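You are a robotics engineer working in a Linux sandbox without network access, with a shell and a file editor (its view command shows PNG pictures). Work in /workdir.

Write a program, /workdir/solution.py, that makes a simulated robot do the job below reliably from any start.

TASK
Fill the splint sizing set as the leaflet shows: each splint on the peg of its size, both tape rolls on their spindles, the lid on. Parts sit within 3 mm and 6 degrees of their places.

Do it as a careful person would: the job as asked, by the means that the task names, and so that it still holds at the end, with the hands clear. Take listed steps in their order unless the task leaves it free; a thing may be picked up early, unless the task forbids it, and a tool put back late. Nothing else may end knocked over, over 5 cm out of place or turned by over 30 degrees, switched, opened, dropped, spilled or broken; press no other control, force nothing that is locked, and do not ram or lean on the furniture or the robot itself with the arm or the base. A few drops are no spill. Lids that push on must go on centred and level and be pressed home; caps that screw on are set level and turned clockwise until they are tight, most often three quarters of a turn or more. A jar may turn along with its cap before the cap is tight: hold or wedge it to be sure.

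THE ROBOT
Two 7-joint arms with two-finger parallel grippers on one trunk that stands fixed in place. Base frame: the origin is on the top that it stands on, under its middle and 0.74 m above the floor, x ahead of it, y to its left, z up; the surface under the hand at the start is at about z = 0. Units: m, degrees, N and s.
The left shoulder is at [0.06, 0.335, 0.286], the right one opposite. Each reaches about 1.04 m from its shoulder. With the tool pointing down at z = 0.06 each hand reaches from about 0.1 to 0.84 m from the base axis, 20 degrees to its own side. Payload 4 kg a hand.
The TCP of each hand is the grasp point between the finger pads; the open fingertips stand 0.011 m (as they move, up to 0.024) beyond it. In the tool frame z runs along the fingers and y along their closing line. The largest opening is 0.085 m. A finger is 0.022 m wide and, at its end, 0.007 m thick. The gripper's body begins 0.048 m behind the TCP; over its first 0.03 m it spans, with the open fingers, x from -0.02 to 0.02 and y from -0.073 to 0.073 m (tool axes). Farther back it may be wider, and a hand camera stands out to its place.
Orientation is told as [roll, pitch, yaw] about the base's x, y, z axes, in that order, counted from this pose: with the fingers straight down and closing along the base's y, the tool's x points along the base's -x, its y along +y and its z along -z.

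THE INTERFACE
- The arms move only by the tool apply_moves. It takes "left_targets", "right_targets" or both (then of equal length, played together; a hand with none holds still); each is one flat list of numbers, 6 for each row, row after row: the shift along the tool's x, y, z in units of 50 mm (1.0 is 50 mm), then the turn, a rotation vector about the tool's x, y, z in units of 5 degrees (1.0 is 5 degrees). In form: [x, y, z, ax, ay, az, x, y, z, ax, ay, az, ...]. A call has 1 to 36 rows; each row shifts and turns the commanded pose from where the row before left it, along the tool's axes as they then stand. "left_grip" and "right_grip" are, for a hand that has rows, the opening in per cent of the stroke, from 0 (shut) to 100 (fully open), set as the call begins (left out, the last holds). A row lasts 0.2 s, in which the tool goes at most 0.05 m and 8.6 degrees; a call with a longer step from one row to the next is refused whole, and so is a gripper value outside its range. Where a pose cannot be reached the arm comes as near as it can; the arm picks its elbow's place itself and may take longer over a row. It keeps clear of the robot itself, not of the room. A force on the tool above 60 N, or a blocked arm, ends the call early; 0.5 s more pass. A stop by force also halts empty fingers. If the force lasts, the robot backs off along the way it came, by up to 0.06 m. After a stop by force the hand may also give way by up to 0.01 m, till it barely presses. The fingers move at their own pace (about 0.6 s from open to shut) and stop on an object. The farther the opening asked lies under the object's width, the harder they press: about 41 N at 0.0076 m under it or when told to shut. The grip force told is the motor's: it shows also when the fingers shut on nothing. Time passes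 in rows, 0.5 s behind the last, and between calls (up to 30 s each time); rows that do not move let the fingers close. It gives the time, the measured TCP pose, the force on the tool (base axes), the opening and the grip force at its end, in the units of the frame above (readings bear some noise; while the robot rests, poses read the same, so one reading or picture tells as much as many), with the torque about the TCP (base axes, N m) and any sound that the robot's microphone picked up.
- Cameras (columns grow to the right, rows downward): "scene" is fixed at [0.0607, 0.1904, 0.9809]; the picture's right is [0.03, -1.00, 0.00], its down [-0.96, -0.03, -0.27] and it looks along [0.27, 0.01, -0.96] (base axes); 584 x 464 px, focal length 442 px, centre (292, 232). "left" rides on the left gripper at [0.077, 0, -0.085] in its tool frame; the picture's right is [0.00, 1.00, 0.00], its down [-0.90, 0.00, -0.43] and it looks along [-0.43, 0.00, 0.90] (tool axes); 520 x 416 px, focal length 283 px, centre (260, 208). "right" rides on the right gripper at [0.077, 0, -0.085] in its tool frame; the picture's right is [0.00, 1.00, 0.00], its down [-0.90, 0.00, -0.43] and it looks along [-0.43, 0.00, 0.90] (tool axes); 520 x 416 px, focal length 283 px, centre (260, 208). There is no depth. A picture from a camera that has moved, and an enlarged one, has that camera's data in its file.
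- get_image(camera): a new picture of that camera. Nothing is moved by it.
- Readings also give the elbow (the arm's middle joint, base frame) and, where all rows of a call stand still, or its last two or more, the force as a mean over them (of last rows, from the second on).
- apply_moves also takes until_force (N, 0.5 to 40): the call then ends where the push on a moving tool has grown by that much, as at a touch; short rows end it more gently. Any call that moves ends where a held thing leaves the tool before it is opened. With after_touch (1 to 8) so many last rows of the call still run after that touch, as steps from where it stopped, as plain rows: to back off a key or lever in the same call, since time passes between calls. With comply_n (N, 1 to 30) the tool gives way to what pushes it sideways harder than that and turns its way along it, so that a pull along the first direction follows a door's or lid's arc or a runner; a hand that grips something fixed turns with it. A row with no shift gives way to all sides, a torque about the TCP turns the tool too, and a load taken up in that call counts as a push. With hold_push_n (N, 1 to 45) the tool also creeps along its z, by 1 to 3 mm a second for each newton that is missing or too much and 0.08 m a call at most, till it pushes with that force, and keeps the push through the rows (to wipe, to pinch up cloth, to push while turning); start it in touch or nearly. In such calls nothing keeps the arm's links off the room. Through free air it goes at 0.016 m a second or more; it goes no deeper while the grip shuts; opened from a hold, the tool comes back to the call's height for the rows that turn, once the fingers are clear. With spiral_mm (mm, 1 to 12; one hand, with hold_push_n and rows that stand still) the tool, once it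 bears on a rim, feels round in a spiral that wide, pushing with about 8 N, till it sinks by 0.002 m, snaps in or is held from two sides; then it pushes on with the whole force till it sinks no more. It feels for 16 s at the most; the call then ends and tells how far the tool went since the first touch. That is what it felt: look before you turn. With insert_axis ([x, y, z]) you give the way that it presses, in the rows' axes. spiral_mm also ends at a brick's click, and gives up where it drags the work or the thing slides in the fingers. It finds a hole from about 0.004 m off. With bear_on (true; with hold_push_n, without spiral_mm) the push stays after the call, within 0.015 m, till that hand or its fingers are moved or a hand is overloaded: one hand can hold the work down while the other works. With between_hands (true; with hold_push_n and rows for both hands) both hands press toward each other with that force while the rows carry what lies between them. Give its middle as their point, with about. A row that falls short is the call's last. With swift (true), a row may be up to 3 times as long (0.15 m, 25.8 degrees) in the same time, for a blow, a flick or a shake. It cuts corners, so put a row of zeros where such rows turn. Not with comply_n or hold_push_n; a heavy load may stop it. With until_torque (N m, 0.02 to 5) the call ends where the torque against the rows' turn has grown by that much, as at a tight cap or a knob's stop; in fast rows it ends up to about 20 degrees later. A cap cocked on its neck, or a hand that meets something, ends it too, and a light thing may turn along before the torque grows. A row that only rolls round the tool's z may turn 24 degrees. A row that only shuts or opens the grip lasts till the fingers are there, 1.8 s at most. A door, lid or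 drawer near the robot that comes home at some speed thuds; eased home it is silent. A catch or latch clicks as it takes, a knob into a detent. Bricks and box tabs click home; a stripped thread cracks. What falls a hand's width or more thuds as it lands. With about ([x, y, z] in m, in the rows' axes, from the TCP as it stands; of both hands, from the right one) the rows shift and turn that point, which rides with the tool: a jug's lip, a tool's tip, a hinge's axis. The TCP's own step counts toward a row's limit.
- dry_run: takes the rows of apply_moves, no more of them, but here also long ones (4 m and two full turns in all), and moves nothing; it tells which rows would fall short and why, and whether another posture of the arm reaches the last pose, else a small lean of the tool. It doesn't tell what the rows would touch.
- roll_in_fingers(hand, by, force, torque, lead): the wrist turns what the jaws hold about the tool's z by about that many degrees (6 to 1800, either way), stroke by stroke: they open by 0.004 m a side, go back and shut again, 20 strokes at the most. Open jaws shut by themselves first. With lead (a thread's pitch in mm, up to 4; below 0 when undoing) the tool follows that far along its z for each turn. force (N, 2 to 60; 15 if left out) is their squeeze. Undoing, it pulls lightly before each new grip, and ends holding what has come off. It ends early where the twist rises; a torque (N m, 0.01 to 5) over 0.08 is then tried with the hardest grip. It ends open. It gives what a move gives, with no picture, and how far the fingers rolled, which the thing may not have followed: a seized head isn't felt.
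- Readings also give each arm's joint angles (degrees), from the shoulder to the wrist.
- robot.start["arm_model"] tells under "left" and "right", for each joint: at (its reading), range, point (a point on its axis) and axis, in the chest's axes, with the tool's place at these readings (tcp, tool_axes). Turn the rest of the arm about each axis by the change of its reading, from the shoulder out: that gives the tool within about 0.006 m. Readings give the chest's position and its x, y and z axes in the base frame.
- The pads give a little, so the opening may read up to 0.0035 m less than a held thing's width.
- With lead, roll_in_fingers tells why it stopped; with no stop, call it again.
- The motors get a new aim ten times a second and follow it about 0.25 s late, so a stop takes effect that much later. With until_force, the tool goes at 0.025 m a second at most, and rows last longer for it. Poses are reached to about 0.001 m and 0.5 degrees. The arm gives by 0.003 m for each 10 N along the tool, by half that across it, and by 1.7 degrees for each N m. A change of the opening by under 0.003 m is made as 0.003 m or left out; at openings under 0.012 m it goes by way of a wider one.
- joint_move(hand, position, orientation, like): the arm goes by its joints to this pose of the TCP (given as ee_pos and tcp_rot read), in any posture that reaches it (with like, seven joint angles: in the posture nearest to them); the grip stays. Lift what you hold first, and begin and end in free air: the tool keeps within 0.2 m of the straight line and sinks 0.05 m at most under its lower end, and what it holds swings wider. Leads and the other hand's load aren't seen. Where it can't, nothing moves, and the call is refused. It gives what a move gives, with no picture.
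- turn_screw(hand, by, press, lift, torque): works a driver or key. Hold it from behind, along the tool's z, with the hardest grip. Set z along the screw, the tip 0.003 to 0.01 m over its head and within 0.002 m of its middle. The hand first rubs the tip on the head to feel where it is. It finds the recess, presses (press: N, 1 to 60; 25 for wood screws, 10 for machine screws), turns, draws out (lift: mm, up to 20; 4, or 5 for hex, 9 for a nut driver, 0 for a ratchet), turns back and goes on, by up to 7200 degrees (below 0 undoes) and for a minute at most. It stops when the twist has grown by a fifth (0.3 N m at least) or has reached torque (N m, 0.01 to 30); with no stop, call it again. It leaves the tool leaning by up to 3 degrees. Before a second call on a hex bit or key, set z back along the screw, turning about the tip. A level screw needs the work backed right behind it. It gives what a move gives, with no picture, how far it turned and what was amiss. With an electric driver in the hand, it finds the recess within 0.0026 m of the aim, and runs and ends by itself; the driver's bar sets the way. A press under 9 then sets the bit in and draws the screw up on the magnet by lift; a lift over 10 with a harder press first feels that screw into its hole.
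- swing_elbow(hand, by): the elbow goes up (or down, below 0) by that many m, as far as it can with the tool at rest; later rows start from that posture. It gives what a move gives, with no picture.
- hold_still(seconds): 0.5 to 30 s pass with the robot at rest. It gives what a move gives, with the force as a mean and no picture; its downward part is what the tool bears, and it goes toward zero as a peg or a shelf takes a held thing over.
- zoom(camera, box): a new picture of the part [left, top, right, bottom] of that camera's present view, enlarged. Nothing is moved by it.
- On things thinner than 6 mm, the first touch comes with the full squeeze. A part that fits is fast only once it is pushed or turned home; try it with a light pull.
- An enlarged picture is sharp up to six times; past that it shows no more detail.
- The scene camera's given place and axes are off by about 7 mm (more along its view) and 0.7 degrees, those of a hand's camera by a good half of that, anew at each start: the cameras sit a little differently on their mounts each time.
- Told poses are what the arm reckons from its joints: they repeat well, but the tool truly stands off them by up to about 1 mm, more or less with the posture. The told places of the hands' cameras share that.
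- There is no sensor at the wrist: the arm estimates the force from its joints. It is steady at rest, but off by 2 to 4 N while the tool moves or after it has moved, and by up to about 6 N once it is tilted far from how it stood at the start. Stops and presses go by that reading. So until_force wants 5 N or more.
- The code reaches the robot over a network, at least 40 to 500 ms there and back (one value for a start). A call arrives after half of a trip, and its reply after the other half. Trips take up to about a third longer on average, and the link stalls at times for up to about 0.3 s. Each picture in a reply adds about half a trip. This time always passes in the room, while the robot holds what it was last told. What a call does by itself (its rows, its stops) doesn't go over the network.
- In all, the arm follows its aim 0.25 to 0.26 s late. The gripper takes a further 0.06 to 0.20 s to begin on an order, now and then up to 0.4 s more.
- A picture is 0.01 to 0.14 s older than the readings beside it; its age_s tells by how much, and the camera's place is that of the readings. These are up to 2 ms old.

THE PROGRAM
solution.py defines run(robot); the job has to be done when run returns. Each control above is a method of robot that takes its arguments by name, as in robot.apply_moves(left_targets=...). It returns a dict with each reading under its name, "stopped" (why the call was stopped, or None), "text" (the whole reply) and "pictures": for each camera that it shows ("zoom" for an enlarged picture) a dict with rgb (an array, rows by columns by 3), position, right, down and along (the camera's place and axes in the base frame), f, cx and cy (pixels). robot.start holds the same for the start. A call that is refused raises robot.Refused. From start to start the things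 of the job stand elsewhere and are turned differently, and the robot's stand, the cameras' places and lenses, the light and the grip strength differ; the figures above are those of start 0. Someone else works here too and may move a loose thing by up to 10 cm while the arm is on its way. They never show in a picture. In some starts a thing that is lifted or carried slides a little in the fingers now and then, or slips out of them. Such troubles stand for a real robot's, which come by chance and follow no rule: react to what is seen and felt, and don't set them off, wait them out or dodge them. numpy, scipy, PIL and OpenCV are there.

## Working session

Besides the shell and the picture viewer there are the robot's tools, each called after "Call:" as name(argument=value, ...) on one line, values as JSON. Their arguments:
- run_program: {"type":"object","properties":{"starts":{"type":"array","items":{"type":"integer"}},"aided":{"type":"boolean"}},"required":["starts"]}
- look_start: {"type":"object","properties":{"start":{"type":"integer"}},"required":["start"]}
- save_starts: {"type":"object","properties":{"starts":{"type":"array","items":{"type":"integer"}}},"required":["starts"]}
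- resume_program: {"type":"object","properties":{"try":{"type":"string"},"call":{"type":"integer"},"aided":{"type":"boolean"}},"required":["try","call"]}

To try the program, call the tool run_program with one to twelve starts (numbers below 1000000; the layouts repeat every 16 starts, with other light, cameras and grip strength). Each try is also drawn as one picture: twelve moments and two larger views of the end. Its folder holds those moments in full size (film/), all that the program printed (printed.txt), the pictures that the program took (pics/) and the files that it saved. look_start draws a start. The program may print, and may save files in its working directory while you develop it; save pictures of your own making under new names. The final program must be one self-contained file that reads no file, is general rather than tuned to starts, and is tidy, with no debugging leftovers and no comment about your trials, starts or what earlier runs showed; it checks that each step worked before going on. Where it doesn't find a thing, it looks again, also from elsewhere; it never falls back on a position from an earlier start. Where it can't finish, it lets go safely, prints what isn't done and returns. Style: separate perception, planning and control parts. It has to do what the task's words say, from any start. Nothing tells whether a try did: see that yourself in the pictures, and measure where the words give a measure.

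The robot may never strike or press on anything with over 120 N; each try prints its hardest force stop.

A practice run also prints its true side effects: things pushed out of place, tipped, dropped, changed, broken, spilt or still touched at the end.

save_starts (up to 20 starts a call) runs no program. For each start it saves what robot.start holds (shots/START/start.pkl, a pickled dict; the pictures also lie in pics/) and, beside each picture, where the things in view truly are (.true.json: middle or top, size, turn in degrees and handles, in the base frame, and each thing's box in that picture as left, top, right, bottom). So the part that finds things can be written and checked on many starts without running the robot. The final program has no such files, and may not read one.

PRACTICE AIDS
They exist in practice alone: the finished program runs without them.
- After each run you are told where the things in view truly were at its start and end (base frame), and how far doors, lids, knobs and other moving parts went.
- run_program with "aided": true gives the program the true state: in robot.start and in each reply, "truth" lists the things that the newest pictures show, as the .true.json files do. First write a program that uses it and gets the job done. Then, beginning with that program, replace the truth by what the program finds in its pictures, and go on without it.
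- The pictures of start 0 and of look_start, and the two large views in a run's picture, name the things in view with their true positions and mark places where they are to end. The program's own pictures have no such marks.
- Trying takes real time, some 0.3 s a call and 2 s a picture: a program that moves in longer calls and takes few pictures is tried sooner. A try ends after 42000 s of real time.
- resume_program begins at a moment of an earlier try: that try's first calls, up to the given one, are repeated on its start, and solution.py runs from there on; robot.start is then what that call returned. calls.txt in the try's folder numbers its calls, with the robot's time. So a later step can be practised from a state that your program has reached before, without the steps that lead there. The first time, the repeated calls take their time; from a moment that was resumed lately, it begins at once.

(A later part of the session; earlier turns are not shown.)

```bash
cd /workdir; sed -n 361,710p src/2_perception.py
```

```text
        return np.c_[self.CORNER + cells * self.CELL, np.zeros(len(cells))]

    def cartons(self):
        """Boxes round the large patches of cardboard."""
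        labels, count = ndimage.label(ndimage.binary_opening(self.level("carton", 0.07) > 0.7, np.ones((9, 9))))
        boxes = []
        for k in range(1, count + 1):
            corners = cv2.boxPoints(cv2.minAreaRect(np.argwhere(labels == k).astype(np.float32)))
            corners = self.CORNER + corners * self.CELL
            boxes.append(Solid([(x, y, z) for x, y in corners for z in (0, 0.135)]))
        return boxes


def border(half_x, half_y, spacing):
    xs = np.linspace(-half_x, half_x, round(2 * half_x / spacing) + 1)
    ys = np.linspace(-half_y, half_y, round(2 * half_y / spacing) + 1)
    return [(x, y) for x in xs for y in (-half_y, half_y)] + [(x, y) for x in (-half_x, half_x) for y in ys[1:-1]]


def stand_marks(world):
    marks = [(x, y, 22, "plate", 1) for x, y in border(117, 53, 26)]
    marks += [(x, y, 22, "plate", -1) for x, y in border(131, 67, 28)]
    for part in world.parts[:-1]:
        x, y = part.seat[:2, 3] / MM
        if part.seated:
            marks.append((x, y, 44, part.colour, 2))
        else:
            marks.append((x, y, 44, "skin", 3 if part.kind == "splint" else -3))
    return marks


def lid_marks():
    marks = [(x, 0, 85, "navy", 5) for x in range(-28, 29, 8)]
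    marks += [(x, y, 85, "navy", -2) for x, y in border(46, 20, 20)]
    return marks + [(x, y, 70, "glass", 0.7) for x, y in border(115, 50, 35)]


def find_leaflet(votes, world):
    """The pose at which the leaflet's face covers the most print and the least else."""
    known, merits = world.stand_solids() + world.part_solids(), []
    for view in votes.views:
        merit = np.maximum(2 * view.colour_mask("print"), 1.1 * view.colour_mask("paper")) - 1
        merits.append((merit * (1 - (view.robot_mask() | view.cover(known, 4))))[::4, ::4])

    def pose(x):
        return frame((x[0], x[1], 0), 300 * x[2])

    def loss(x):
        face, total = LEAFLET_FACE.at(pose(x)), 0.0
        for view, merit in zip(votes.views, merits):
            corners = np.round(view.outline(face) / 4).astype(np.int32)
            total -= (merit * cv2.fillConvexPoly(np.zeros(merit.shape, np.uint8), corners, 1)).sum()
        return total

    density = ndimage.uniform_filter(votes.level("print", LEAFLET_RISE * MM / 2), 45)
    middle = votes.place(density.argmax())
    simplices = [np.append(middle, yaw / 300) + 0.06 * np.eye(4, 3) for yaw in range(0, 360, 45)]
    best = min((minimize(loss, simplex[-1], method="Nelder-Mead",
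                         options={"initial_simplex": simplex, "xatol": 2 * MM, "fatol": np.inf})
                for simplex in simplices), key=lambda result: result.fun)
    return pose(best.x) if best.fun < -1000 else None


def find_stand(votes, world):
    pose, score = votes.search(stand_marks(world), 360)
    return pose if score > 0.35 else None


def find_lid(votes):
    pose, score = votes.search(lid_marks(), 180)
    return pose if score > 0.35 else None


def fit_lid(views, world, guess, reach=3 * MM, search=0.0, free=False):
    """The lid's pose: first from its dark handle, then with its faint walls as well."""
    shift, turn = ((0.02, 0.02, 0.01), (5, 5, 5)) if free else ((0.02, 0.02, 0.1 * MM), (0.02, 0.02, 5))
    handle = fit_outline(views, LID_SHAPE[1:], guess, shift, turn, reach, search=search)
    whole = fit_outline(views, LID_SHAPE, handle.pose, shift, turn, (3 if free else 1.5) * MM, world.fixtures())
    return Fit(whole.pose, handle.support, handle.seen)


# ---- finding parts by their colour ----------------------------------------------------------

@dataclass
class Patch:
    """A patch of one colour in a view, and the point that it shows if its height is as expected."""
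    view: View
    outline: np.ndarray
    pixel: np.ndarray
    point: np.ndarray


@dataclass
class Sighting:
    pose: np.ndarray
    middle: np.ndarray
    score: float


def accounted_for(view, part, world, anywhere):
    """Mask of what is known not to be the part; `anywhere` leaves room for its lying on the stand."""
    solids = world.fixtures()
    if not anywhere or part.colour == "white":
        solids += world.stand_solids()
    if part.colour in ("black", "blue") and world.lid.pose is not None:
        solids.append(world.lid.body.at(world.lid.pose))
    solids += [other.body.at(world.seat_of(other)) for other in world.parts[:-1]
               if other.seated and other is not part and (other.colour == part.colour or not anywhere)]
    return view.robot_mask() | view.cover(solids, 2)


def patches(view, part, mask, height):
    """Those patches of a mask that are about as large as the part would be at a height."""
    mask = cv2.morphologyEx(mask, cv2.MORPH_CLOSE, np.ones((3, 3)))
    if part.kind == "lid":
        mask = cv2.morphologyEx(mask, cv2.MORPH_OPEN, np.ones((int(0.009 * view.focal / view.eye[2]) | 1,) * 2))
    narrow, _, long = np.sort(np.ptp(part.body.points, axis=0))
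    found = []
    for contour in cv2.findContours(mask.astype(np.uint8), cv2.RETR_EXTERNAL, cv2.CHAIN_APPROX_SIMPLE)[0]:
        outline = cv2.convexHull(contour)[:, 0].astype(np.float32)
        if (moments := cv2.moments(outline))["m00"] < 6:
            continue
        pixel = np.array([moments["m10"], moments["m01"]]) / moments["m00"]
        point = view.on_level(pixel, height)
        if point is not None and np.linalg.norm(point - view.eye) < 2.6:
            if 0.2 < moments["m00"] / (view.scale(point) ** 2 * narrow * long) < 7:
                found.append(Patch(view, outline, pixel, point))
    return found


def stray_patches(view, part, world, height):
    """Patches that might be the part, however it lies and on whatever."""
    mask = view.colour_mask(part.colour) * (1 - accounted_for(view, part, world, anywhere=True))
    twins = [other.middle for other in world.parts
             if other is not part and other.colour == part.colour and other.pose is not None]
    return [patch for patch in patches(view, part, mask, height)
            if all(np.linalg.norm(np.cross(twin - view.eye, view.ray(patch.pixel))) > 0.015 for twin in twins)]


def match_outline(patch, part, mask, unknown):
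    """Slides a standing part's silhouette over a patch: colour inside counts, colour round it against."""
    view, pose = patch.view, frame(patch.point * (1, 1, 0))
    outline = view.outline(part.body.at(pose)) - view.project(patch.point)
    rim = max(2, int(3 * MM * view.scale(patch.point)))
    half = int(min(np.abs(outline).max(), 300)) + rim + 1
    inside = np.zeros((2 * half + 1,) * 2, np.uint8)
    cv2.fillConvexPoly(inside, np.round(outline + half).astype(np.int32), 1)
    ring = cv2.dilate(inside, cv2.getStructuringElement(cv2.MORPH_ELLIPSE, (2 * rim + 1,) * 2)) - inside
    kernel = (inside / inside.sum() - ring / ring.sum()).astype(np.float32)
    (left, top), (right, bottom) = patch.outline.min(0).astype(int), patch.outline.max(0).astype(int)
    field = np.pad(mask + 0.3 * unknown.astype(np.float32), half, constant_values=0.3)
    field = field[top:bottom + 2 * half + 1, left:right + 2 * half + 1]
    _, score, _, corner = cv2.minMaxLoc(cv2.matchTemplate(field, kernel, cv2.TM_CCORR))
    best = view.on_level(np.add(corner, (left, top)), patch.point[2])
    if best is None:
        return Sighting(pose, patch.point, 0.0)
    return Sighting(frame(best * (1, 1, 0)), best, score / (0.7 if part.kind == "roll" else 1))


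def standing(views, part, world):
    """Where a splint or roll may stand on the table, by its colour and its edges; the likeliest first."""
    found = []
    for view in views:
        unknown = accounted_for(view, part, world, anywhere=False)
        mask = view.colour_mask(part.colour) * (1 - unknown)
        matches = [match_outline(patch, part, mask, unknown) for patch in patches(view, part, mask, part.centre[2])]
        for match in sorted(matches, key=lambda match: -match.score)[:5]:
            if match.score < 0.35:
                break
            fit = fit_outline([view], [part.body], match.pose, (0.01, 0.01, 1 * MM), 0.01, 2 * MM)
            if fit.support >= 0.5 and fit.seen >= 0.4:
                middle = carry(fit.pose, part.centre)
                sharpness = min(1.0, view.scale(middle) * part.width / 20)
                found.append(Sighting(frame(middle * (1, 1, 0)), middle, match.score * fit.support * sharpness))
    merged = []
    for match in sorted(found, key=lambda match: -match.score):
        same = [other for other in merged if np.linalg.norm(other.middle - match.middle) < 0.03]
        if same:
            same[0].score += match.score
        else:
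            merged.append(match)
    twins = [other.middle for other in world.parts
             if other is not part and other.colour == part.colour and other.pose is not None]
    return sorted((match for match in merged if all(np.linalg.norm(match.middle - twin) > 0.03 for twin in twins)),
                  key=lambda match: -match.score)


def track_parts(view, world, skip=None):
    """Brings the places of the loose splints and rolls up to date from one picture."""
    for part in world.parts[:-1]:
        if part is skip or part.seated:
            continue
        for match in standing([view], part, world):
            moved = np.inf if part.pose is None else apart(match.pose, part.pose)
            close = np.linalg.norm(match.middle - view.eye) < 0.45
            if close and (moved < 0.025 and part.upright or match.score > 0.6 and not 0.15 < moved < np.inf):
                part.pose = frame(match.pose[:3, 3], 0 if part.pose is None else yaw_of(part.pose))
                break


def track_lid(view, world):
    """Notes the lid's place if a picture shows it standing somewhere else than it did."""
    lid = world.lid
    for patch in stray_patches(view, lid, world, lid.centre[2]):
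        moved = np.inf if lid.pose is None else np.linalg.norm(patch.point - lid.middle)
        if moved > 0.012 and not 0.15 < moved < np.inf and np.linalg.norm(patch.point - view.eye) < 0.5:
            guess = max((frame(patch.point * (1, 1, 0), yaw) for yaw in range(0, 180, 5)),
                        key=lambda pose: overlap([patch], lid, pose))
            if overlap([patch], lid, guess) > 0.65 and (fit := fit_lid([view], world, guess)).support > 0.85:
                lid.pose = fit.pose


# ---- measuring a part from close by ---------------------------------------------------------

def fit_resting(view, part, world, guess):
    """Refines where a splint or roll rests; its height and tilt stay as they are."""
    turn = (0.01, 0.01, 0.01 if tilt_of(guess) < 25 else 10)
    others = world.solids(without=[part, world.lid])
    fit = fit_outline([view], part.shape, guess, (0.01, 0.01, 0.1 * MM), turn, 2 * MM, others, search=6 * MM)
    fit.pose[2, 3] = guess[2, 3]
    return fit


def fit_on_post(view, part, world):
    """How high a splint or roll sits on its post."""
    others = world.part_solids(without=[part, world.lid])
    guess = frame(world.seat_of(part)[:3, 3], yaw_of(part.pose))
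    facing = frame(yaw=bearing(view, guess[:3, 3]))[:3, :3]
    return fit_outline([view], part.shape, guess, (0.01 * MM, 2 * MM, 0.01), 0.01, 2.5 * MM, others, facing)


def fit_held(views, part, tool, hold):
    """A held part's pose; it may have slid along the pads and turned between them."""
    shape, turn = (LID_SHAPE[1:], (0.3, 8, 3)) if part.kind == "lid" else (part.shape, (0.3, 8, 0.3))
    return fit_outline(views, shape, tool @ hold, (5 * MM, 0.5 * MM, 5 * MM), turn, 2 * MM,
                       axes=tool[:3, :3], search=6 * MM)


def overlap(found, part, pose):
    """How well a part's silhouettes match its patches, from 0 to 1."""
    body, total = Solid(carry(pose, part.body.points)), 0.0
    for patch in found:
        outline = patch.view.outline(body)
        shared = cv2.intersectConvexConvex(outline, patch.outline)[0] if len(outline) > 2 else 0.0
        total += shared / (cv2.contourArea(outline) + cv2.contourArea(patch.outline) - shared)
    return total / len(found)


def crossing(found):
    """The point that lies nearest to the rays of patches from several sides."""
    across = [np.eye(3) - np.outer(ray, ray) for ray in (patch.view.ray(patch.pixel) for patch in found)]
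    pull = 1e-4 * np.eye(3)
    return np.linalg.solve(sum(across) + pull,
                           sum(a @ patch.view.eye for a, patch in zip(across, found)) + pull @ found[-1].point)


def fit_fallen(found, views, part, world):
    """The pose of a part that may lie any way and on anything, from its patches and close views."""
    if part.kind == "lid":
        turns = itertools.product(range(0, 180, 10), range(-30, 31, 15), range(-30, 31, 15))
    else:
        pitches = (0, 20, 45, 70, 90) + (110,) * (part.kind == "splint")
        turns = [(yaw, pitch, 0) for pitch in pitches for yaw in range(0, 360, 15 if pitch else 360)]
    middle = crossing(found)
    poses = [twist(middle, turn) @ frame(-part.centre)
             for turn in Rotation.from_euler("ZYX", list(turns), degrees=True).as_rotvec()]
    others, fits, tried = world.solids(without=[part, world.lid]) * (part.kind != "lid"), [], []
    for pose in sorted(poses, key=lambda pose: -overlap(found, part, pose)):
        if len(tried) < 6 and all(pose[:3, 2] @ other[:3, 2] < np.cos(np.radians(20)) for other in tried):
            tried.append(pose)
            fits.append(fit_outline(views, [part.body], pose, 5 * MM, 15, 4 * MM, others))
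    best = max(fits, key=lambda fit: fit.support)
    if part.kind == "lid":
        return fit_lid(views, world, best.pose, 1.5 * MM, free=True)
    best = fit_outline(views, [part.body], best.pose, 2 * MM, 5, 1.5 * MM, others)
    if part.kind == "roll" and tilt_of(best.pose) > 90:
        best.pose = best.pose @ frame(UP * part.height, pitch=180)
    return best


def colour_share(view, part, pose):
    """How much of what is visible of a part's outline has the part's colour."""
    inside = view.cover([part.body.at(pose)])
    inside &= 1 - (view.robot_mask() | view.cover(placed(part.shape[1:2] * (part.kind == "roll"), pose)))
    return view.colour_mask(part.colour)[inside > 0].sum() / (inside.sum() + 1)


def spin_scores(view, part, pose, blockers=()):
    """For each degree that a splint may be turned from `pose`: how well its window and vents show there."""
    heights, radii = part.profile
    hidden = view.robot_mask() | view.cover(nearer(view, blockers, carry(pose, UP * part.height / 2)), 3)
    image = np.log(view.smooth + 8)
    spins = np.radians(np.arange(360.0))[:, None]

    def read(angles, levels):
        """Colour and visibility of spots on the wall, for every spin."""
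        around = spins + angles - np.pi / 2
        radius = np.interp(levels, heights, radii)
        outward = np.stack([np.cos(around), np.sin(around), np.zeros_like(around)], -1)
        points = carry(pose, outward * radius[:, None] + levels[:, None] * UP)
        sight = view.eye - points
        normals = (outward + 0.2 * (levels > heights[1])[:, None] * UP) @ pose[:3, :3].T
        facing = (normals * sight).sum(-1) / np.linalg.norm(sight, axis=-1)
        pixels = view.project(points)
        shown = view.contains(pixels, 2) & (view.sample(hidden, pixels) == 0)
        return view.sample(image, pixels), np.clip((facing - 0.08) / 0.25, 0, 1) * shown

    def window(grow):
        t = np.radians(np.linspace(-25, 205, 24))
        levels = 0.69 * part.height + ((6.2 + 0.73 * part.post) * MM + grow) * np.sin(t)
        across = ((4.6 + 0.5 * part.post) * MM + grow) * np.cos(t)
        return read(np.arcsin(across / np.interp(levels, heights, radii)), levels)

    def vents(aside):
        angles = np.repeat([-np.pi / 2, np.pi / 2], 3) + aside / radii[0]
        return read(angles, np.tile([8, 16, 24], 2) * MM)

    def evidence(contrast, weight):
        return (weight * (np.tanh(contrast / 0.25) - 0.3)).sum(1)

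    score = np.zeros(360)
    for gap in (0.35 * MM, 0.7 * MM):
        (inner, seen_inner), (outer, seen_outer) = window(-gap), window(gap)
        score += 0.5 * evidence(np.abs(outer - inner).max(-1), np.minimum(seen_inner, seen_outer))
    (left, seen_left), (right, seen_right) = vents(-1.9 * MM), vents(1.9 * MM)
    for aside in (-0.7 * MM, 0, 0.7 * MM):
        hole, _ = vents(aside)
        contrast = np.minimum(np.abs(left - hole).max(-1), np.abs(right - hole).max(-1))
        score += evidence(contrast, np.minimum(seen_left, seen_right))
    return score


def best_spin(scores):
    """The spin that the scores single out, or None if they leave it open."""
    scores = ndimage.gaussian_filter1d(scores, 1.0, mode="wrap")
    best = int(scores.argmax())
    offsets = wrap(np.arange(360.0) - best)
    if scores[best] < 2.0 or scores[best] - scores[np.abs(offsets) > 25].max() < 1.8:
        return None
    weights = np.maximum(scores - 0.8 * scores[best], 0) * (np.abs(offsets) < 10)
    return best + weights @ offsets / weights.sum()
```

```bash
cd /workdir; sed -n 1,300p src/4_control.py
```

```text
# ======================================================================================
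# CONTROL
# ======================================================================================

SQUEEZE = 4.5 * MM          # how far under a part's width the fingers are told to close
TOUCH = 8.0                 # newtons that count as a touch
ROWS_PER_CALL = 36
ATTEMPTS = 10               # transfers that one part may take
SEAT_SHIFT, SEAT_RISE, SEAT_TURN = 2.2 * MM, 3 * MM, 3.0


class Setback(Exception):
    """A step has not worked out: the part is looked at again and the step is planned anew."""


class Lost(Setback):
    """A part has been searched for in vain."""


class Arm:
    """One arm with its camera: sends poses to it as rows and keeps its readings."""

    def __init__(self, robot, side):
        self.robot, self.side, self.camera = robot, side, Camera()
        self.note(robot.start)
        self.aim = self.tool
        self.camera_in_tool = inverse(self.tool) @ camera_pose(robot.start["pictures"][side])
        self.load, self.hold, self.sighted = None, None, None
        self.trail, self.dead_ends = [], 0

    def note(self, reply):
        side = self.side
        self.tool = frame(reply[f"{side}_ee_pos"])
        self.tool[:3, :3] = Rotation.from_euler("xyz", reply[f"{side}_tcp_rot"], degrees=True).as_matrix()
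        self.tool = self.tool @ TOOL_DOWN
        self.opening = reply[f"{side}_gripper_width"]
        self.squeeze = reply[f"{side}_grasp_force"]
        self.elbow = np.array(reply[f"{side}_elbow"])
        self.angles = reply[f"{side}_joint angles"] * JOINT_SIGNS[side]
        self.roll = self.angles[6]

    def command(self, control, **arguments):
        try:
            return control(**arguments)
        except self.robot.Refused as refusal:
            raise Setback(f"the robot refused a call ({refusal})") from None

    def rows(self, tools):
        rows = []
        for before, after in zip([self.aim, *tools], tools):
            step = inverse(before) @ after
            rows += [*step[:3, 3] / 0.05, *Rotation.from_matrix(step[:3, :3]).as_rotvec(degrees=True) / 5]
        return {f"{self.side}_targets": [round(float(value), 6) for value in rows]}

    def reaches(self, tools):
        return "would fall short" not in self.command(self.robot.dry_run, **self.rows(tools))["text"]

    def follow(self, tools, opening=None, **guard):
        """Moves through some poses; returns why the move was stopped, or None."""
        grip = {} if opening is None else {f"{self.side}_grip": float(np.clip(100 * opening / STROKE, 0, 100))}
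        reply = self.command(self.robot.apply_moves, **self.rows(tools), **grip, **guard)
        self.note(reply)
        (length,), (angle,) = step_sizes(np.array([self.tool, tools[-1]]))
        astray = reply["stopped"] or length > 2.5 * MM or angle > 1.5
        self.aim = self.tool if astray else between(tools[-1], self.tool, 0.4)
        return reply["stopped"]

    def move(self, tools, opening=None):
        for first in range(0, len(tools), ROWS_PER_CALL):
            if reason := self.follow(tools[first:first + ROWS_PER_CALL], opening):
                raise Setback(f"the {self.side} arm was stopped ({reason})")

    def glide(self, goal, step=0.035):
        self.move(line(self.aim, goal, step))

    def feel_towards(self, goal, force=TOUCH):
        """Moves gently, slowest at the end, until a touch; returns how far short of the goal it is."""
        way = (self.aim - goal)[:3, 3]
        length = np.linalg.norm(way)
        near = shifted(goal, way * min(1.0, 8 * MM / length))
        self.follow(line(self.aim, near, max(4 * MM, length / 28)) + line(near, goal, 1.5 * MM), until_force=force)
        return (self.tool - goal)[:3, 3] @ way / length

    def set_opening(self, opening):
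        self.follow([self.aim], opening)

    def turn_joints(self, goal, angles):
        orientation = Rotation.from_matrix((goal @ TOOL_DOWN)[:3, :3]).as_euler("xyz", degrees=True)
        reply = self.command(self.robot.joint_move, hand=self.side, position=goal[:3, 3].tolist(),
                             orientation=orientation.tolist(), like=(angles * JOINT_SIGNS[self.side]).tolist())
        self.note(reply)
        self.aim = self.tool if reply["stopped"] else goal

    @property
    def twisted(self):
        """Whether the arm has wandered from the posture that the planner reckons with."""
        return abs(self.angles[2]) > 35 or np.linalg.norm(self.elbow - Posture(self.side, self.tool).elbow[0]) > 0.07

    @property
    def solids(self):
        return arm_solids(self.side, self.tool, self.elbow, self.opening)

    @property
    def gripping(self):
        return self.squeeze > 5 and self.opening > self.load.width - SQUEEZE + 0.7 * MM


class Robot:
    """Both arms and the cameras: one arm works while the other is parked."""

    def __init__(self, robot, planner):
        self.robot, self.planner = robot, planner
        self.arms = {side: Arm(robot, side) for side in SIDES}
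        self.scene_camera = Camera()
        self.active = self.arms[SIDES[0]]

    def view_of(self, picture, arm=None):
        solids = [solid for other in self.arms.values() if other is not arm for solid in other.solids]
        if arm is None:
            return View(picture, self.scene_camera, camera_pose(picture), solids)
        return View(picture, arm.camera, arm.tool @ arm.camera_in_tool, solids + arm.solids[:7] + arm.solids[-1:])

    def look(self, arm=None):
        """A new picture from a hand's camera, or from the scene camera."""
        name = "scene" if arm is None else arm.side
        return self.view_of(self.robot.get_image(camera=name)["pictures"][name], arm)

    def zoom(self, arm, wide, point, radius):
        """An enlarged picture round a point of the present view."""
        half = wide.size / 2 * np.clip(2 * radius * wide.scale(point) / wide.size[1], 1 / 6, 0.8)
        centre = np.clip(wide.project(point), half, wide.size - half)
        box = [int(value) for value in (*(centre - half), *(centre + half))]
        return self.view_of(self.robot.zoom(camera=arm.side, box=box)["pictures"]["zoom"], arm)

    def starts(self):
        return {side: arm.aim for side, arm in self.arms.items()}

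    def travel(self, arm, goal, opening=None):
        """Takes an arm to a pose by a clear path, once the other arm is out of its way."""
        self.park(self.arms[other_side(arm.side)])
        self.active = arm
        self.drive(arm, goal, opening)

    def park(self, arm):
        goal = self.planner.parking[arm.side]
        if np.linalg.norm((arm.aim - goal)[:3, 3]) > 0.02:
            self.drive(arm, goal)

    def drive(self, arm, goal, opening=None):
        points = body_points(max(arm.opening, opening or 0), arm.load, arm.hold)
        start = arm.aim
        path = self.planner.route(self.obstacles(arm), start, goal, arm.roll, points) or []
        for tools in np.array_split(path, len(path) // 24 + 1):
            if not len(tools) or not arm.reaches(tools):
                self.untwist(arm)
                if not len(tools) or not arm.reaches(tools):
                    self.planner.refused.append((arm.side, goal))
                    self.back_out(arm)
                    raise Setback(f"the {arm.side} arm has no way there")
            arm.move(tools, opening)
            if arm.twisted:
                self.untwist(arm)
        arm.trail, arm.dead_ends = [start] + path, 0

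    def obstacles(self, arm):
        return self.planner.obstacles(arm.side, [arm.load], self.arms[other_side(arm.side)].solids)

    def untwist(self, arm):
        """Brings an arm back into its elbow-up posture, where there is room for that."""
        here, points = arm.aim, body_points(arm.opening, arm.load, arm.hold)
        if (way := self.planner.untwist(self.obstacles(arm), here, arm.angles, points)) is not None:
            with suppress(Setback):
                arm.turn_joints(*way)
            if np.linalg.norm((arm.aim - here)[:3, 3]) > MM:
                arm.glide(here)

    def back_out(self, arm):
        """An arm that finds no way on, time and again, goes back the way it came."""
        arm.dead_ends += 1
        if arm.dead_ends >= 2 and arm.trail:
            points = body_points(arm.opening, arm.load, arm.hold)
            stops, arm.trail = [arm.aim] + [lifted(tool, points) for tool in arm.trail[::-1]], []
            self.planner.refused.append((arm.side, arm.aim))
            arm.move([tool for a, b in zip(stops, stops[1:]) for tool in line(a, b, 0.045)])

    def go_and_face(self, target, distance, seen_from=(), subject=None, only=None):
        """Aims a hand's camera at a target; returns that arm."""
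        for _ in range(4):
            starts = self.starts() if only is None else {only.side: only.aim}
            choice = next(self.planner.viewpoints(target, distance, starts, (only or self.active).side,
                                                  seen_from, subject), None)
            if choice is None:
                break
            try:
                self.travel(self.arms[choice[0]], choice[1], 0.06)
                return self.active
            except Setback:
                self.planner.refused.append(choice)
        raise Setback("there is no viewpoint to be had")


class Looking:
    """Moves the cameras about and keeps the world up to date."""

    def __init__(self, robot, world):
        self.robot, self.world = robot, world
        self.recent = []

    def survey(self):
        """Each hand looks all round from on high; from that the large things and the parts are placed."""
        robot, world, views = self.robot, self.world, []
        for height, rolls, lean in ((0.38, (135, 45, -45, -135), 0), (0.45, (150, 75, 0, -75, -150), 12)):
            for arm in robot.arms.values():
                position = (*arm.aim[:2, 3], height)
                swing = Posture(arm.side, arm.aim).angles[0, 0]
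                arm.glide(shifted(arm.aim, UP * (height - arm.aim[2, 3])))
                for roll in np.copysign(1, arm.roll) * np.array(rolls):
                    goal = tool_pose(position, swing + 180 - roll, lean)
                    arm.move(arc(arm.side, arm.aim, goal, arm.roll, body_points(STROKE), 0))
                    views.append(robot.look(arm))
            views.append(robot.look())
            for camera in {view.camera for view in views}:
                camera.learn_table([view for view in views if view.camera is camera])
            votes = Votes(views)
            world.stand, world.lid.pose = find_stand(votes, world), find_lid(votes)
            world.leaflet = find_leaflet(votes, world)
            if all(pose is not None for pose in (world.stand, world.lid.pose, world.leaflet)):
                break
        world.cartons, world.bare = votes.cartons(), votes.bare_table()
        if world.stand is None or world.leaflet is None:
            raise Setback("the stand or the leaflet is nowhere to be seen")
        for part in world.parts[:-1]:
            part.pose = next((match.pose for match in candidates(views, part, world)), None)
        self.recent = views

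    def picture(self, arm, subject=None):
        """A new picture; the parts in it, but for the subject, are noted on the way."""
        view = self.robot.look(arm)
        self.recent = self.recent[-11:] + [view]
        if arm.camera.calibrated:
            track_parts(view, self.world, subject)
        return view

    def calibrate(self, arm):
        """Learns how a hand's camera sits from views of the stand from three sides."""
        views, poses = [], []
        for _ in range(9):
            middle = carry(self.world.stand, UP * PLATE_TOP)
            self.robot.go_and_face(middle, 0.25, [bearing(view, middle) for view in views], only=arm)
            view = self.picture(arm)
            fit = fit_stand([view], self.world, reach=4 * MM, search=14 * MM, free=True)
            if fit.support < 0.6 or (poses and apart(fit.pose, poses[0]) > 0.014):
                self.world.stand = self.seek_stand(arm)
                views, poses = [], []
                continue
            views.append(view)
            poses.append(fit.pose)
            if len(views) == 3:
                self.world.stand = calibrate_mount(arm.camera, views, poses)
                return
        raise Setback("the stand cannot be made out")

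    def overview(self, target, only=None):
        """Yields wide views of a place from several sides."""
        seen_from = []
        for _ in range(3):
            view = self.picture(self.robot.go_and_face(target, 0.38, seen_from, only=only))
            seen_from.append(bearing(view, target))
            yield view

    def seek_stand(self, arm):
        """The stand's pose after it has been moved."""
        views = []
        for view in self.overview(self.world.stand[:3, 3], arm):
            views.append(view)
            if (guess := find_stand(Votes(views), self.world)) is not None:
                fit = fit_stand([view], self.world, guess, 4 * MM, 12 * MM, free=not arm.camera.calibrated)
                if fit.support > 0.6:
                    return frame((*fit.pose[:2, 3], 0), yaw_of(fit.pose))
        raise Setback("the stand cannot be found")

    def check_stand(self, arm, view):
        """Refines the stand's pose from a view; False if it is plainly not there any more."""
        load = [] if arm.load in (None, self.world.lid) else placed(arm.load.shape[:1], arm.tool @ arm.hold)
        for search in (0, 12 * MM):
            fit = fit_stand([view], self.world, search=search, blockers=load)
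            if fit.seen < 0.15:
                return True
            if fit.support > 0.6:
                self.world.stand = frame((*fit.pose[:2, 3], 0), yaw_of(fit.pose))
                return True
        return False

    def locate(self, part):
        """Measures a part from close by, and searches for it if it is not where it was."""
        if part.pose is not None and self.inspect(part, patience=2):
            return
        last, rejected = part.pose, []
        for views in self.search_views(last):
```

```bash
cd /workdir; sed -n 301,600p src/4_control.py; cat dev.py; cat build.sh; cat ed.py; cat sm.sh
```

```text
            for pose in self.guesses(views, part)[:3]:
                if all(apart(pose, other) > 0.02 for other in rejected):
                    part.pose = pose
                    with suppress(Setback):
                        if self.inspect(part):
                            return
                    rejected.append(pose)
            part.pose = None
        part.pose = last
        raise Lost(f"the {part.name} cannot be found")

    def guesses(self, views, part):
        if part.kind == "lid":
            return [pose for pose in [find_lid(Votes(views))] if pose is not None]
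        return [match.pose for match in candidates(views, part, self.world, fallen=True)]

    def search_views(self, last):
        """Yields fresh sets of views, first of where a part was last, then of the table round it."""
        yield self.recent[-1:] + [self.robot.look()]
        centre = (self.world.stand if last is None else last)[:3, 3] * (1, 1, 0)
        targets = [centre]
        for spot in sorted(self.world.bare, key=lambda spot: np.linalg.norm(spot - centre)):
            if len(targets) < 7 and all(np.linalg.norm(spot - other) > 0.28 for other in targets):
                targets.append(spot)
        for target in targets:
            with suppress(Setback):
                for view in itertools.islice(self.overview(target), 3 if target is centre else 2):
                    yield [view]
            yield [self.robot.look()]

    def inspect(self, part, patience=1):
        """Looks at a part from close by, from more sides if its window does not show. False if it is not there."""
        seen_from, scores, arm, seen = [], np.zeros(360), self.robot.active, False
        for attempt in range(5):
            try:
                if attempt or not self.faces(arm, part):
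                    arm = self.face(part, seen_from)
            except Setback:
                if seen:
                    break
                raise
            before, view = part.pose, self.measure(arm, part)
            seen_from.append(bearing(self.recent[-1], part.middle))
            if view is None:
                if (patience := patience - 1) <= 0 and not seen:
                    break
                continue
            seen = True
            if part.kind != "splint" or not part.upright:
                break
            if apart(before, part.pose) > 4 * MM:
                scores[:] = 0
            scores += self.spin_evidence(view, part)
            if (spin := best_spin(scores)) is not None:
                part.pose = frame(part.pose[:3, 3], spin)
                break
        return seen

    def face(self, part, seen_from=(), only=None):
        """Aims a calibrated camera at a part; returns its arm."""
        target, distance = (carry(part.pose, UP * LID_TOP), 0.29) if part.kind == "lid" else (part.middle, 0.24)
        arm = self.robot.go_and_face(target, distance, seen_from, part, only)
        if not arm.camera.calibrated:
            self.calibrate(arm)
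            self.robot.go_and_face(target, distance, seen_from, part, arm)
        return arm

    def spin_evidence(self, view, part):
        others = self.world.part_solids(without=[part, self.world.lid])
        return spin_scores(view, part, frame(part.pose[:3, 3]), others)

    @staticmethod
    def faces(arm, part):
        """Whether a hand's camera has a part close in front of it already."""
        x, y, z = carry(inverse(arm.tool), part.middle)
        return arm.camera.calibrated and np.hypot(x, y) < 0.02 and 0.06 < z < 0.2

    def measure(self, arm, part):
        """Updates a part's pose from where the hand is; returns the close view, or None if it is not there."""
        world, wide = self.world, self.picture(arm, part)
        mounted = world.on_stand(part)
        if part.kind == "lid":
            close = self.robot.zoom(arm, wide, carry(part.pose, UP * LID_TOP), 0.055)
            fit = fit_lid([wide, close], world, part.pose, search=12 * MM, free=mounted)
        elif mounted:
            if not self.check_stand(arm, wide):
                world.stand = self.seek_stand(arm)
                part.pose = world.seat_of(part)
                return self.measure(self.face(part, only=arm), part)
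            close = self.robot.zoom(arm, wide, part.middle, 0.04)
            fit = fit_on_post(close, part, world)
        else:
            matches = candidates([wide], part, world) or candidates([wide], part, world, fallen=True)
            match = min(matches, key=lambda match: apart(match.pose, part.pose), default=None)
            if match is None or apart(match.pose, part.pose) > 0.15:
                return None
            close = self.robot.zoom(arm, wide, match.middle, 0.045)
            fit = fit_resting(close, part, world, frame(match.pose[:3, 3], yaw_of(part.pose))
                              if tilt_of(match.pose) < 20 else match.pose)
            if fit.support < 0.6:
                fits = [fit_resting(close, part, world, match.pose) for match in sightings(close, part, world, True)[:4]]
                fit = max([fit] + [other for other in fits if other.support > fit.support + 0.1],
                          key=lambda fit: fit.support)
        if fit.support < 0.45 or fit.seen < 0.3 or colour_share(close, part, fit.pose) < 0.3:
            return None
        part.pose = fit.pose
        return close


class Handling:
    """Picks parts up, carries them and puts them down, checking each step."""

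    def __init__(self, robot, looking, planner, world):
        self.robot, self.looking, self.planner, self.world = robot, looking, planner, world

    def transfer(self, part):
        """One move of a part: to its seat, or to a spot from where it can be taken better."""
        plan = self.planner.transfer(part, self.robot.starts(), self.robot.active.side)
        if plan is None:
            self.planner.refused.clear()
            raise Setback(f"no hand can take the {part.name}")
        arm = self.robot.arms[plan.side]
        if not arm.camera.calibrated:
            self.looking.calibrate(arm)
            self.looking.measure(self.looking.face(part, only=arm), part)
            return self.transfer(part)
        self.pick(arm, part, plan.grasp)
        if plan.spin is None:
            self.put_down(arm, plan.goal)
        else:
            self.put_on_stand(arm, plan.spin)

    def pick(self, arm, part, grasp):
        opening, before = part.width + PLAY, part.pose
        points = body_points(opening)
        self.robot.travel(arm, drawn_back(grasp, points), opening)
        view = self.looking.measure(arm, part)
        if view is None or apart(before, part.pose) > 5 * MM or abs(tilt_of(before) - tilt_of(part.pose)) > 20:
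            raise Setback(f"the {part.name} is not where it was")
        if part.kind == "lid" or not part.upright:
            grasp = part.pose @ inverse(before) @ grasp
        else:
            grasp = shifted(grasp, (part.pose - before)[:3, 3] * (1, 1, 0))
            part.pose = frame(part.pose[:3, 3], yaw_of(before))
        if self.planner.obstacles(arm.side, [part]).access(grasp, points, SPARE / 3) < -1.5 * MM:
            raise Setback(f"something is in the way at the {part.name}")
        if not arm.reaches(line(arm.aim, grasp)):
            self.planner.refused.append((arm.side, grasp))
            raise Setback(f"the {part.name} is out of reach this way")
        arm.glide(grasp @ frame(-UP * (part.height - TIP_HEIGHT[part.kind] + 0.012)))
        if arm.feel_towards(grasp) > 3 * MM:
            raise Setback(f"the fingers met something at the {part.name}")
        arm.set_opening(part.width - SQUEEZE)
        arm.load, arm.hold, arm.sighted = part, inverse(arm.tool) @ part.pose, None
        arm.hold[1, 3] = 0.0
        if not arm.gripping or arm.opening > part.width + 3 * MM:
            arm.load = None
            arm.set_opening(opening)
            raise Setback(f"the fingers have missed the {part.name}")
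        part.seated = False
        self.check_hold(arm, self.robot.look(arm))
        points = body_points(part.width, part, arm.hold)
        arm.glide(shifted(arm.aim, UP * 0.035), 8 * MM)
        arm.glide(lifted(arm.aim, points))

    def check_hold(self, arm, wide):
        """Sees whether the held part has slid in the fingers since the last look, and allows for that."""
        part = arm.load
        if not arm.gripping:
            raise Setback(f"the {part.name} has slipped out")
        close = self.robot.zoom(arm, wide, arm.tool[:3, 3] + 8 * MM * arm.tool[:3, 2], 0.045)
        fit = fit_held([close], part, arm.tool, arm.hold)
        if fit.support < 0.6:
            return
        now, before = inverse(arm.tool) @ fit.pose, arm.hold if arm.sighted is None else arm.sighted
        slide = now @ inverse(before)
        (length,), (angle,) = step_sizes(np.array([np.eye(4), slide]))
        if length > 2 * MM or angle > 3 or (arm.sighted is not None and (length > MM or angle > 1)):
            arm.hold, arm.sighted = slide @ arm.hold, now
        elif arm.sighted is None:
            arm.sighted = now

    def hover(self, arm, goal):
        """Carries the held part over a goal; returns the picture taken there."""
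        part = arm.load
        points = body_points(part.width, part, arm.hold)
        self.robot.travel(arm, lifted(goal @ inverse(arm.hold), points))
        part.pose = arm.tool @ arm.hold
        view = self.looking.picture(arm, part)
        self.check_hold(arm, view)
        return view

    def put_on_stand(self, arm, spin):
        part, world = arm.load, self.world
        points = body_points(part.width + PLAY)
        for _ in range(4):
            planned, hold = world.seat_of(part, spin), arm.hold
            if self.planner.obstacles(arm.side, [part]).access(planned @ inverse(arm.hold), points, SPARE / 3) < -2 * MM:
                break
            if not self.looking.check_stand(arm, self.hover(arm, planned)):
                break
            goal = world.seat_of(part, spin)
            if apart(goal @ inverse(arm.hold), planned @ inverse(hold)) > 5 * MM:
                continue
            clear = 0.085 - LEDGE if part.kind == "lid" else PEG_TOP - PLATE_TOP + 6 * MM
            if self.lower(arm, goal, clear) < (3 * MM if part.kind == "lid" else 8 * MM):
                return self.let_go(arm, goal)
            arm.glide(lifted(arm.aim, body_points(part.width, part, arm.hold)), 0.015)
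        raise Setback(f"the {part.name} does not go on")

    def put_down(self, arm, goal):
        self.hover(arm, goal)
        if self.lower(arm, goal, 0.03) > 6 * MM:
            raise Setback(f"something lies where the {arm.load.name} was to go")
        self.let_go(arm, goal)

    def lower(self, arm, goal, clear):
        """Lowers the held part until it rests; returns how far above its goal that is."""
        tool, beyond = goal @ inverse(arm.hold), 2 * MM
        arm.glide(shifted(tool, UP * (arm.aim - tool)[2, 3]))
        arm.glide(shifted(tool, UP * clear), 0.02)
        return arm.feel_towards(shifted(tool, -UP * beyond)) - beyond

    def let_go(self, arm, pose):
        part, arm.load = arm.load, None
        part.pose = pose
        arm.set_opening(part.width + PLAY)
        arm.glide(drawn_back(arm.aim, body_points(part.width + PLAY)), 0.02)

    def recover(self):
        """After a setback: the hand comes up, and what it still holds goes down on a free spot."""
        arm = self.robot.active
        if arm.load is not None and not arm.gripping:
            arm.load.pose = frame(carry(arm.tool, arm.hold[:3, 3]) * (1, 1, 0))
            arm.load = None
        points = body_points(arm.opening, arm.load, arm.hold)
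        if lowest(arm.aim, points) < CRUISE - 5 * MM:
            arm.follow(line(arm.aim, lifted(arm.aim, points), 0.015))
        if arm.load is not None:
            arm.load.pose = arm.tool @ arm.hold
            goal = self.planner.set_down(arm.side, arm.aim, arm.load, arm.hold)
            if goal is None:
                raise Setback(f"there is no room to put the {arm.load.name} down")
            self.put_down(arm, goal)


class Job:
    """The steps of the leaflet, each repeated until the pictures show that it is done."""

    def __init__(self, robot):
        self.world = World()
        self.planner = Planner(self.world)
        self.robot = Robot(robot, self.planner)
        self.looking = Looking(self.robot, self.world)
        self.handling = Handling(self.robot, self.looking, self.planner, self.world)

    def in_place(self, part):
        error = inverse(self.world.seat_of(part)) @ part.pose
        period = {"splint": 360, "roll": 1, "lid": 180}[part.kind]
        return (np.linalg.norm(error[:2, 3]) < SEAT_SHIFT and abs(error[2, 3]) < SEAT_RISE and tilt_of(error) < SEAT_TURN
                and abs(wrap(yaw_of(error), period)) < SEAT_TURN)

    def seat(self, part):
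        """Works on one part until it is seen in its place."""
        searches = 0
        self.planner.refused.clear()
        for _ in range(ATTEMPTS):
            try:
                self.handling.recover()
                self.looking.locate(part)
                if self.in_place(part):
                    part.seated = True
                    return
                self.handling.transfer(part)
            except Setback as setback:
                print(f"{part.name}: {setback}")
                searches += isinstance(setback, Lost)
                if searches == 1:
                    return

    def run(self):
        self.looking.survey()
        self.planner.choose_parking()
        for part in self.world.parts:
            self.seat(part)


def run(robot):
    job = Job(robot)
    try:
        job.run()
    except Setback as setback:
        print(f"Stopped: {setback}")
    left = [part.name for part in job.world.parts if not part.seated]
    print("Not done: " + ", ".join(left) if left else "The set is filled and closed.")


# ---------------- DEV LAYER ----------------
import time as _time, sys as _sys, pickle as _pickle
np.set_printoptions(precision=1, suppress=True, linewidth=200)
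_T=[0.0]; _N=[0]; _LOG=open('dev.txt','w'); _TRUE={}; _JOB=[None]; _LAST={}
def _log(*a): print(f'[{_T[0]:.0f}s c{_N[0]}]',*a,file=_LOG,flush=True)
def _p(pose): return 'None' if pose is None else f'{pose[:3,3]*1e3} y{yaw_of(pose):.1f} t{tilt_of(pose):.1f}'
def _key(t):
    n=t['name']
    if 'splint' in n: return n.split()[0]
    if 'tape' in n: return 'tape'
    return {'sizing set lid':'navy','sizing stand':'stand'}.get(n,n)
def _truth(r):
    tr=r.get('truth')
    if not tr: return
    things=[t for t in (tr['things'] if isinstance(tr,dict) else tr) if 'centre' in t]
    tapes=[t for t in things if 'tape' in t['name']]
    for t in things:
        k=_key(t); c=np.array(t['centre'])
        if k=='tape':
            if len(tapes)==2: k='tape%d'%[x is t for x in tapes].index(True)
            else: k=min([x for x in ('tape0','tape1') if x in _TRUE] or ['tape0'],key=lambda x:np.linalg.norm(_TRUE[x][0]-c) if x in _TRUE else 0)
        old=_TRUE.get(k); _TRUE[k]=(c,t['yaw'],t['tilt'])
        J=_JOB[0]; held=[a.load.colour for a in J.robot.arms.values() if a.load is not None] if J else []
        if held: _LAST['held']=held[0]
        if old is not None and not k.startswith(_LAST.get('held','?')):
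            if np.linalg.norm(old[0]-c)>.0019 or abs(wrap(old[1]-t['yaw']))>1.5 or abs(old[2]-t['tilt'])>1.5:
                _log('## TRUTH moved',k,old[0]*1e3,old[1:],'->',c*1e3,t['yaw'],t['tilt'])
def _err(p,pose):
    m=carry(pose,UP*p.height/2); ks=[k for k in _TRUE if k.startswith(p.colour)]
    if not ks: return ''
    c,y,t=min((_TRUE[k] for k in ks),key=lambda x:np.linalg.norm(x[0]-m))
    return f' | true-est {(c-m)*1e3} y{wrap(y-yaw_of(pose)):.0f} tilt {t}/{tilt_of(pose):.0f}'
class _Spy:
    def __init__(s,r): s._r=r; s.start=r.start; s.Refused=r.Refused; _truth(r.start)
    def __getattr__(s,n):
        f=getattr(s._r,n)
        def g(**k):
            try: r=f(**k)
            except s._r.Refused as e: _log('REFUSED',n,e); raise
            if _N[0]>1100: raise SystemExit('too many calls')
            _N[0]+=1; _T[0]=r.get('t',_T[0]) or _T[0]
            if r.get('stopped'): _log('  stop:',n,r['stopped'][:130])
            if n=='dry_run' and 'every row' not in r['text']: _log('  dry:',r['text'][:300])
            if r.get('sound') or 'hear' in r['text'] or 'thud' in r['text']: _log('  sound:',r.get('sound'),[l for l in r['text'].split('\n') if 'hear' in l or 'thud' in l])
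            if n in('get_image','zoom'): _truth(r)
            return r
        return g
def _wrap(owner,name,show):
    f=owner[name] if isinstance(owner,dict) else getattr(owner,name)
    def g(*a,**k):
        try: r=f(*a,**k)
        except Setback as e: _log('  !!',name,e); raise
        m=show(r,*a,**k)
        if m: _log(name,m)
        return r
    if isinstance(owner,dict): owner[name]=g
    else: setattr(owner,name,staticmethod(g) if isinstance(owner.__dict__[name],staticmethod) else g)
_G=globals()
_f=lambda r:f'{_p(r.pose)} sup {r.support:.2f} seen {r.seen:.2f}'
_wrap(Job,'__init__',lambda r,s,*a:_JOB.__setitem__(0,s))
_wrap(_G,'fit_stand',lambda r,*a,**k:_f(r))
_wrap(_G,'fit_lid',lambda r,v,w,*a,**k:_f(r)+_err(w.lid,r.pose))
_wrap(_G,'fit_resting',lambda r,v,p,*a:p.colour+' '+_f(r)+_err(p,r.pose))
_wrap(_G,'fit_on_post',lambda r,v,p,w:p.colour+f' d{(r.pose-w.seat_of(p))[:3,3]*1e3} sup {r.support:.2f} seen {r.seen:.2f} col {colour_share(v,p,r.pose):.2f}'+_err(p,r.pose))
def _held(r,vs,p,tool,hold,*a,**k):
    h=inverse(tool)@r.pose; m=UP*p.height/2 if p.kind!='lid' else UP*.082
    return f'{p.colour} d{(carry(h,m)-carry(hold,m))*1e3} rot{Rotation.from_matrix(h[:3,:3]@hold[:3,:3].T).as_rotvec(degrees=True)} sup {r.support:.2f} seen {r.seen:.2f} col {colour_share(vs[-1],p,r.pose):.2f}'+_err(p,tool@hold)
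_wrap(_G,'fit_held',_held)
_wrap(_G,'best_spin',lambda r,s:f'{None if r is None else round(wrap(r),1)} max {s.max():.1f}')
_wrap(_G,'calibrate_mount',lambda r,c,*a:f'{c.mount[:3,3]*1e3} {Rotation.from_matrix(c.mount[:3,:3]).as_rotvec(degrees=True)*10}/10 {_p(r)}')
_wrap(Planner,'transfer',lambda r,s,p,*a:f'== {p.name} '+('None' if r is None else f'{r.side} yaw {yaw_of(r.grasp):.0f} lean {lean_of(r.grasp):.0f} spin {r.spin} goal {_p(r.goal)}'))
_wrap(Looking,'survey',lambda r,s:' '.join([_p(s.world.stand),'leaf',_p(s.world.leaflet)]+[p.colour+str(None if p.pose is None else (p.pose[:2,3]*1e3).round()) for p in s.world.parts]))
_wrap(Arm,'feel_towards',lambda r,s,g,*a,**k:f'short {r*1e3:.1f} err{(s.tool-g)[:3,3]*1e3}')
_wrap(Arm,'set_opening',lambda r,s,o:f'{o*1e3:.1f} -> {s.opening*1e3:.1f} F {s.squeeze}')
_wrap(Robot,'drive',lambda r,s,a,g,*b:f'{a.side} {(g[:3,3]*1e3).round()} y{yaw_of(g):.0f} l{lean_of(g):.0f} roll {a.roll:.0f} elb {np.linalg.norm(a.elbow-Posture(a.side,a.tool).elbow[0])*1e3:.0f}'+(f' w {a.opening*1e3:.1f} F {a.squeeze}' if a.load else ''))
_wrap(Job,'in_place',lambda r,s,p:f'{p.name} {r} {_p(inverse(s.world.seat_of(p))@p.pose)}' if s.world.on_stand(p) else '')
for _n in ('transfer','recover'): _wrap(Handling,_n,lambda *a,**k:'')
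_wrap(Arm,'turn_joints',lambda r,s,g,a:f'{s.side} -> {s.angles} want {a} err{(s.tool-g)[:3,3]*1e3}')
_wrap(Planner,'untwist',lambda r,*a:f'from {a[-2]} '+('NONE' if r is None else f'rise {(r[0]-a[-3])[2,3]:.2f}'))
_wrap(Robot,'back_out',lambda r,s,a:str(a.dead_ends))
_wrap(Looking,'locate',lambda *a,**k:'')
_run=run
def run(robot):
    t=_time.process_time(); _run(_Spy(robot)); _log('END cpu',round(_time.process_time()-t))
    for k,v in _TRUE.items(): _log('TRUE',k,v[0]*1e3,v[1:])
cd /workdir; cat src/[0-9]_*.py > solution.py; [ "$1" = dev ] && cat dev.py >> solution.py; python3 -m py_compile solution.py
P,L,C,M='src/2_perception.py','src/3_planning.py','src/4_control.py','src/1_model.py'
def sub(f,a,b):
    s=open(f).read(); assert s.count(a)==1,(f,a,s.count(a)); open(f,'w').write(s.replace(a,b))
def cut(f,a,z,b):
    """replace from a (incl.) up to z (excl.)"""
    s=open(f).read(); assert s.count(a)==1,(f,a,s.count(a)); i=s.index(a); j=s.index(z,i+1) if z else len(s); open(f,'w').write(s[:i]+b+s[j:])
# summary of dev logs: sh sm.sh 014
for d in /workdir/runs/$1_*; do echo "== $d $(grep END $d/dev.txt)"; grep -E "!!|##|stop:.*(left|slip|held|above|block)|REFUSED|sound|dry:|NONE|in_place.*False" $d/dev.txt | cut -c1-${2:-190} | head -${3:-25}; done
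```

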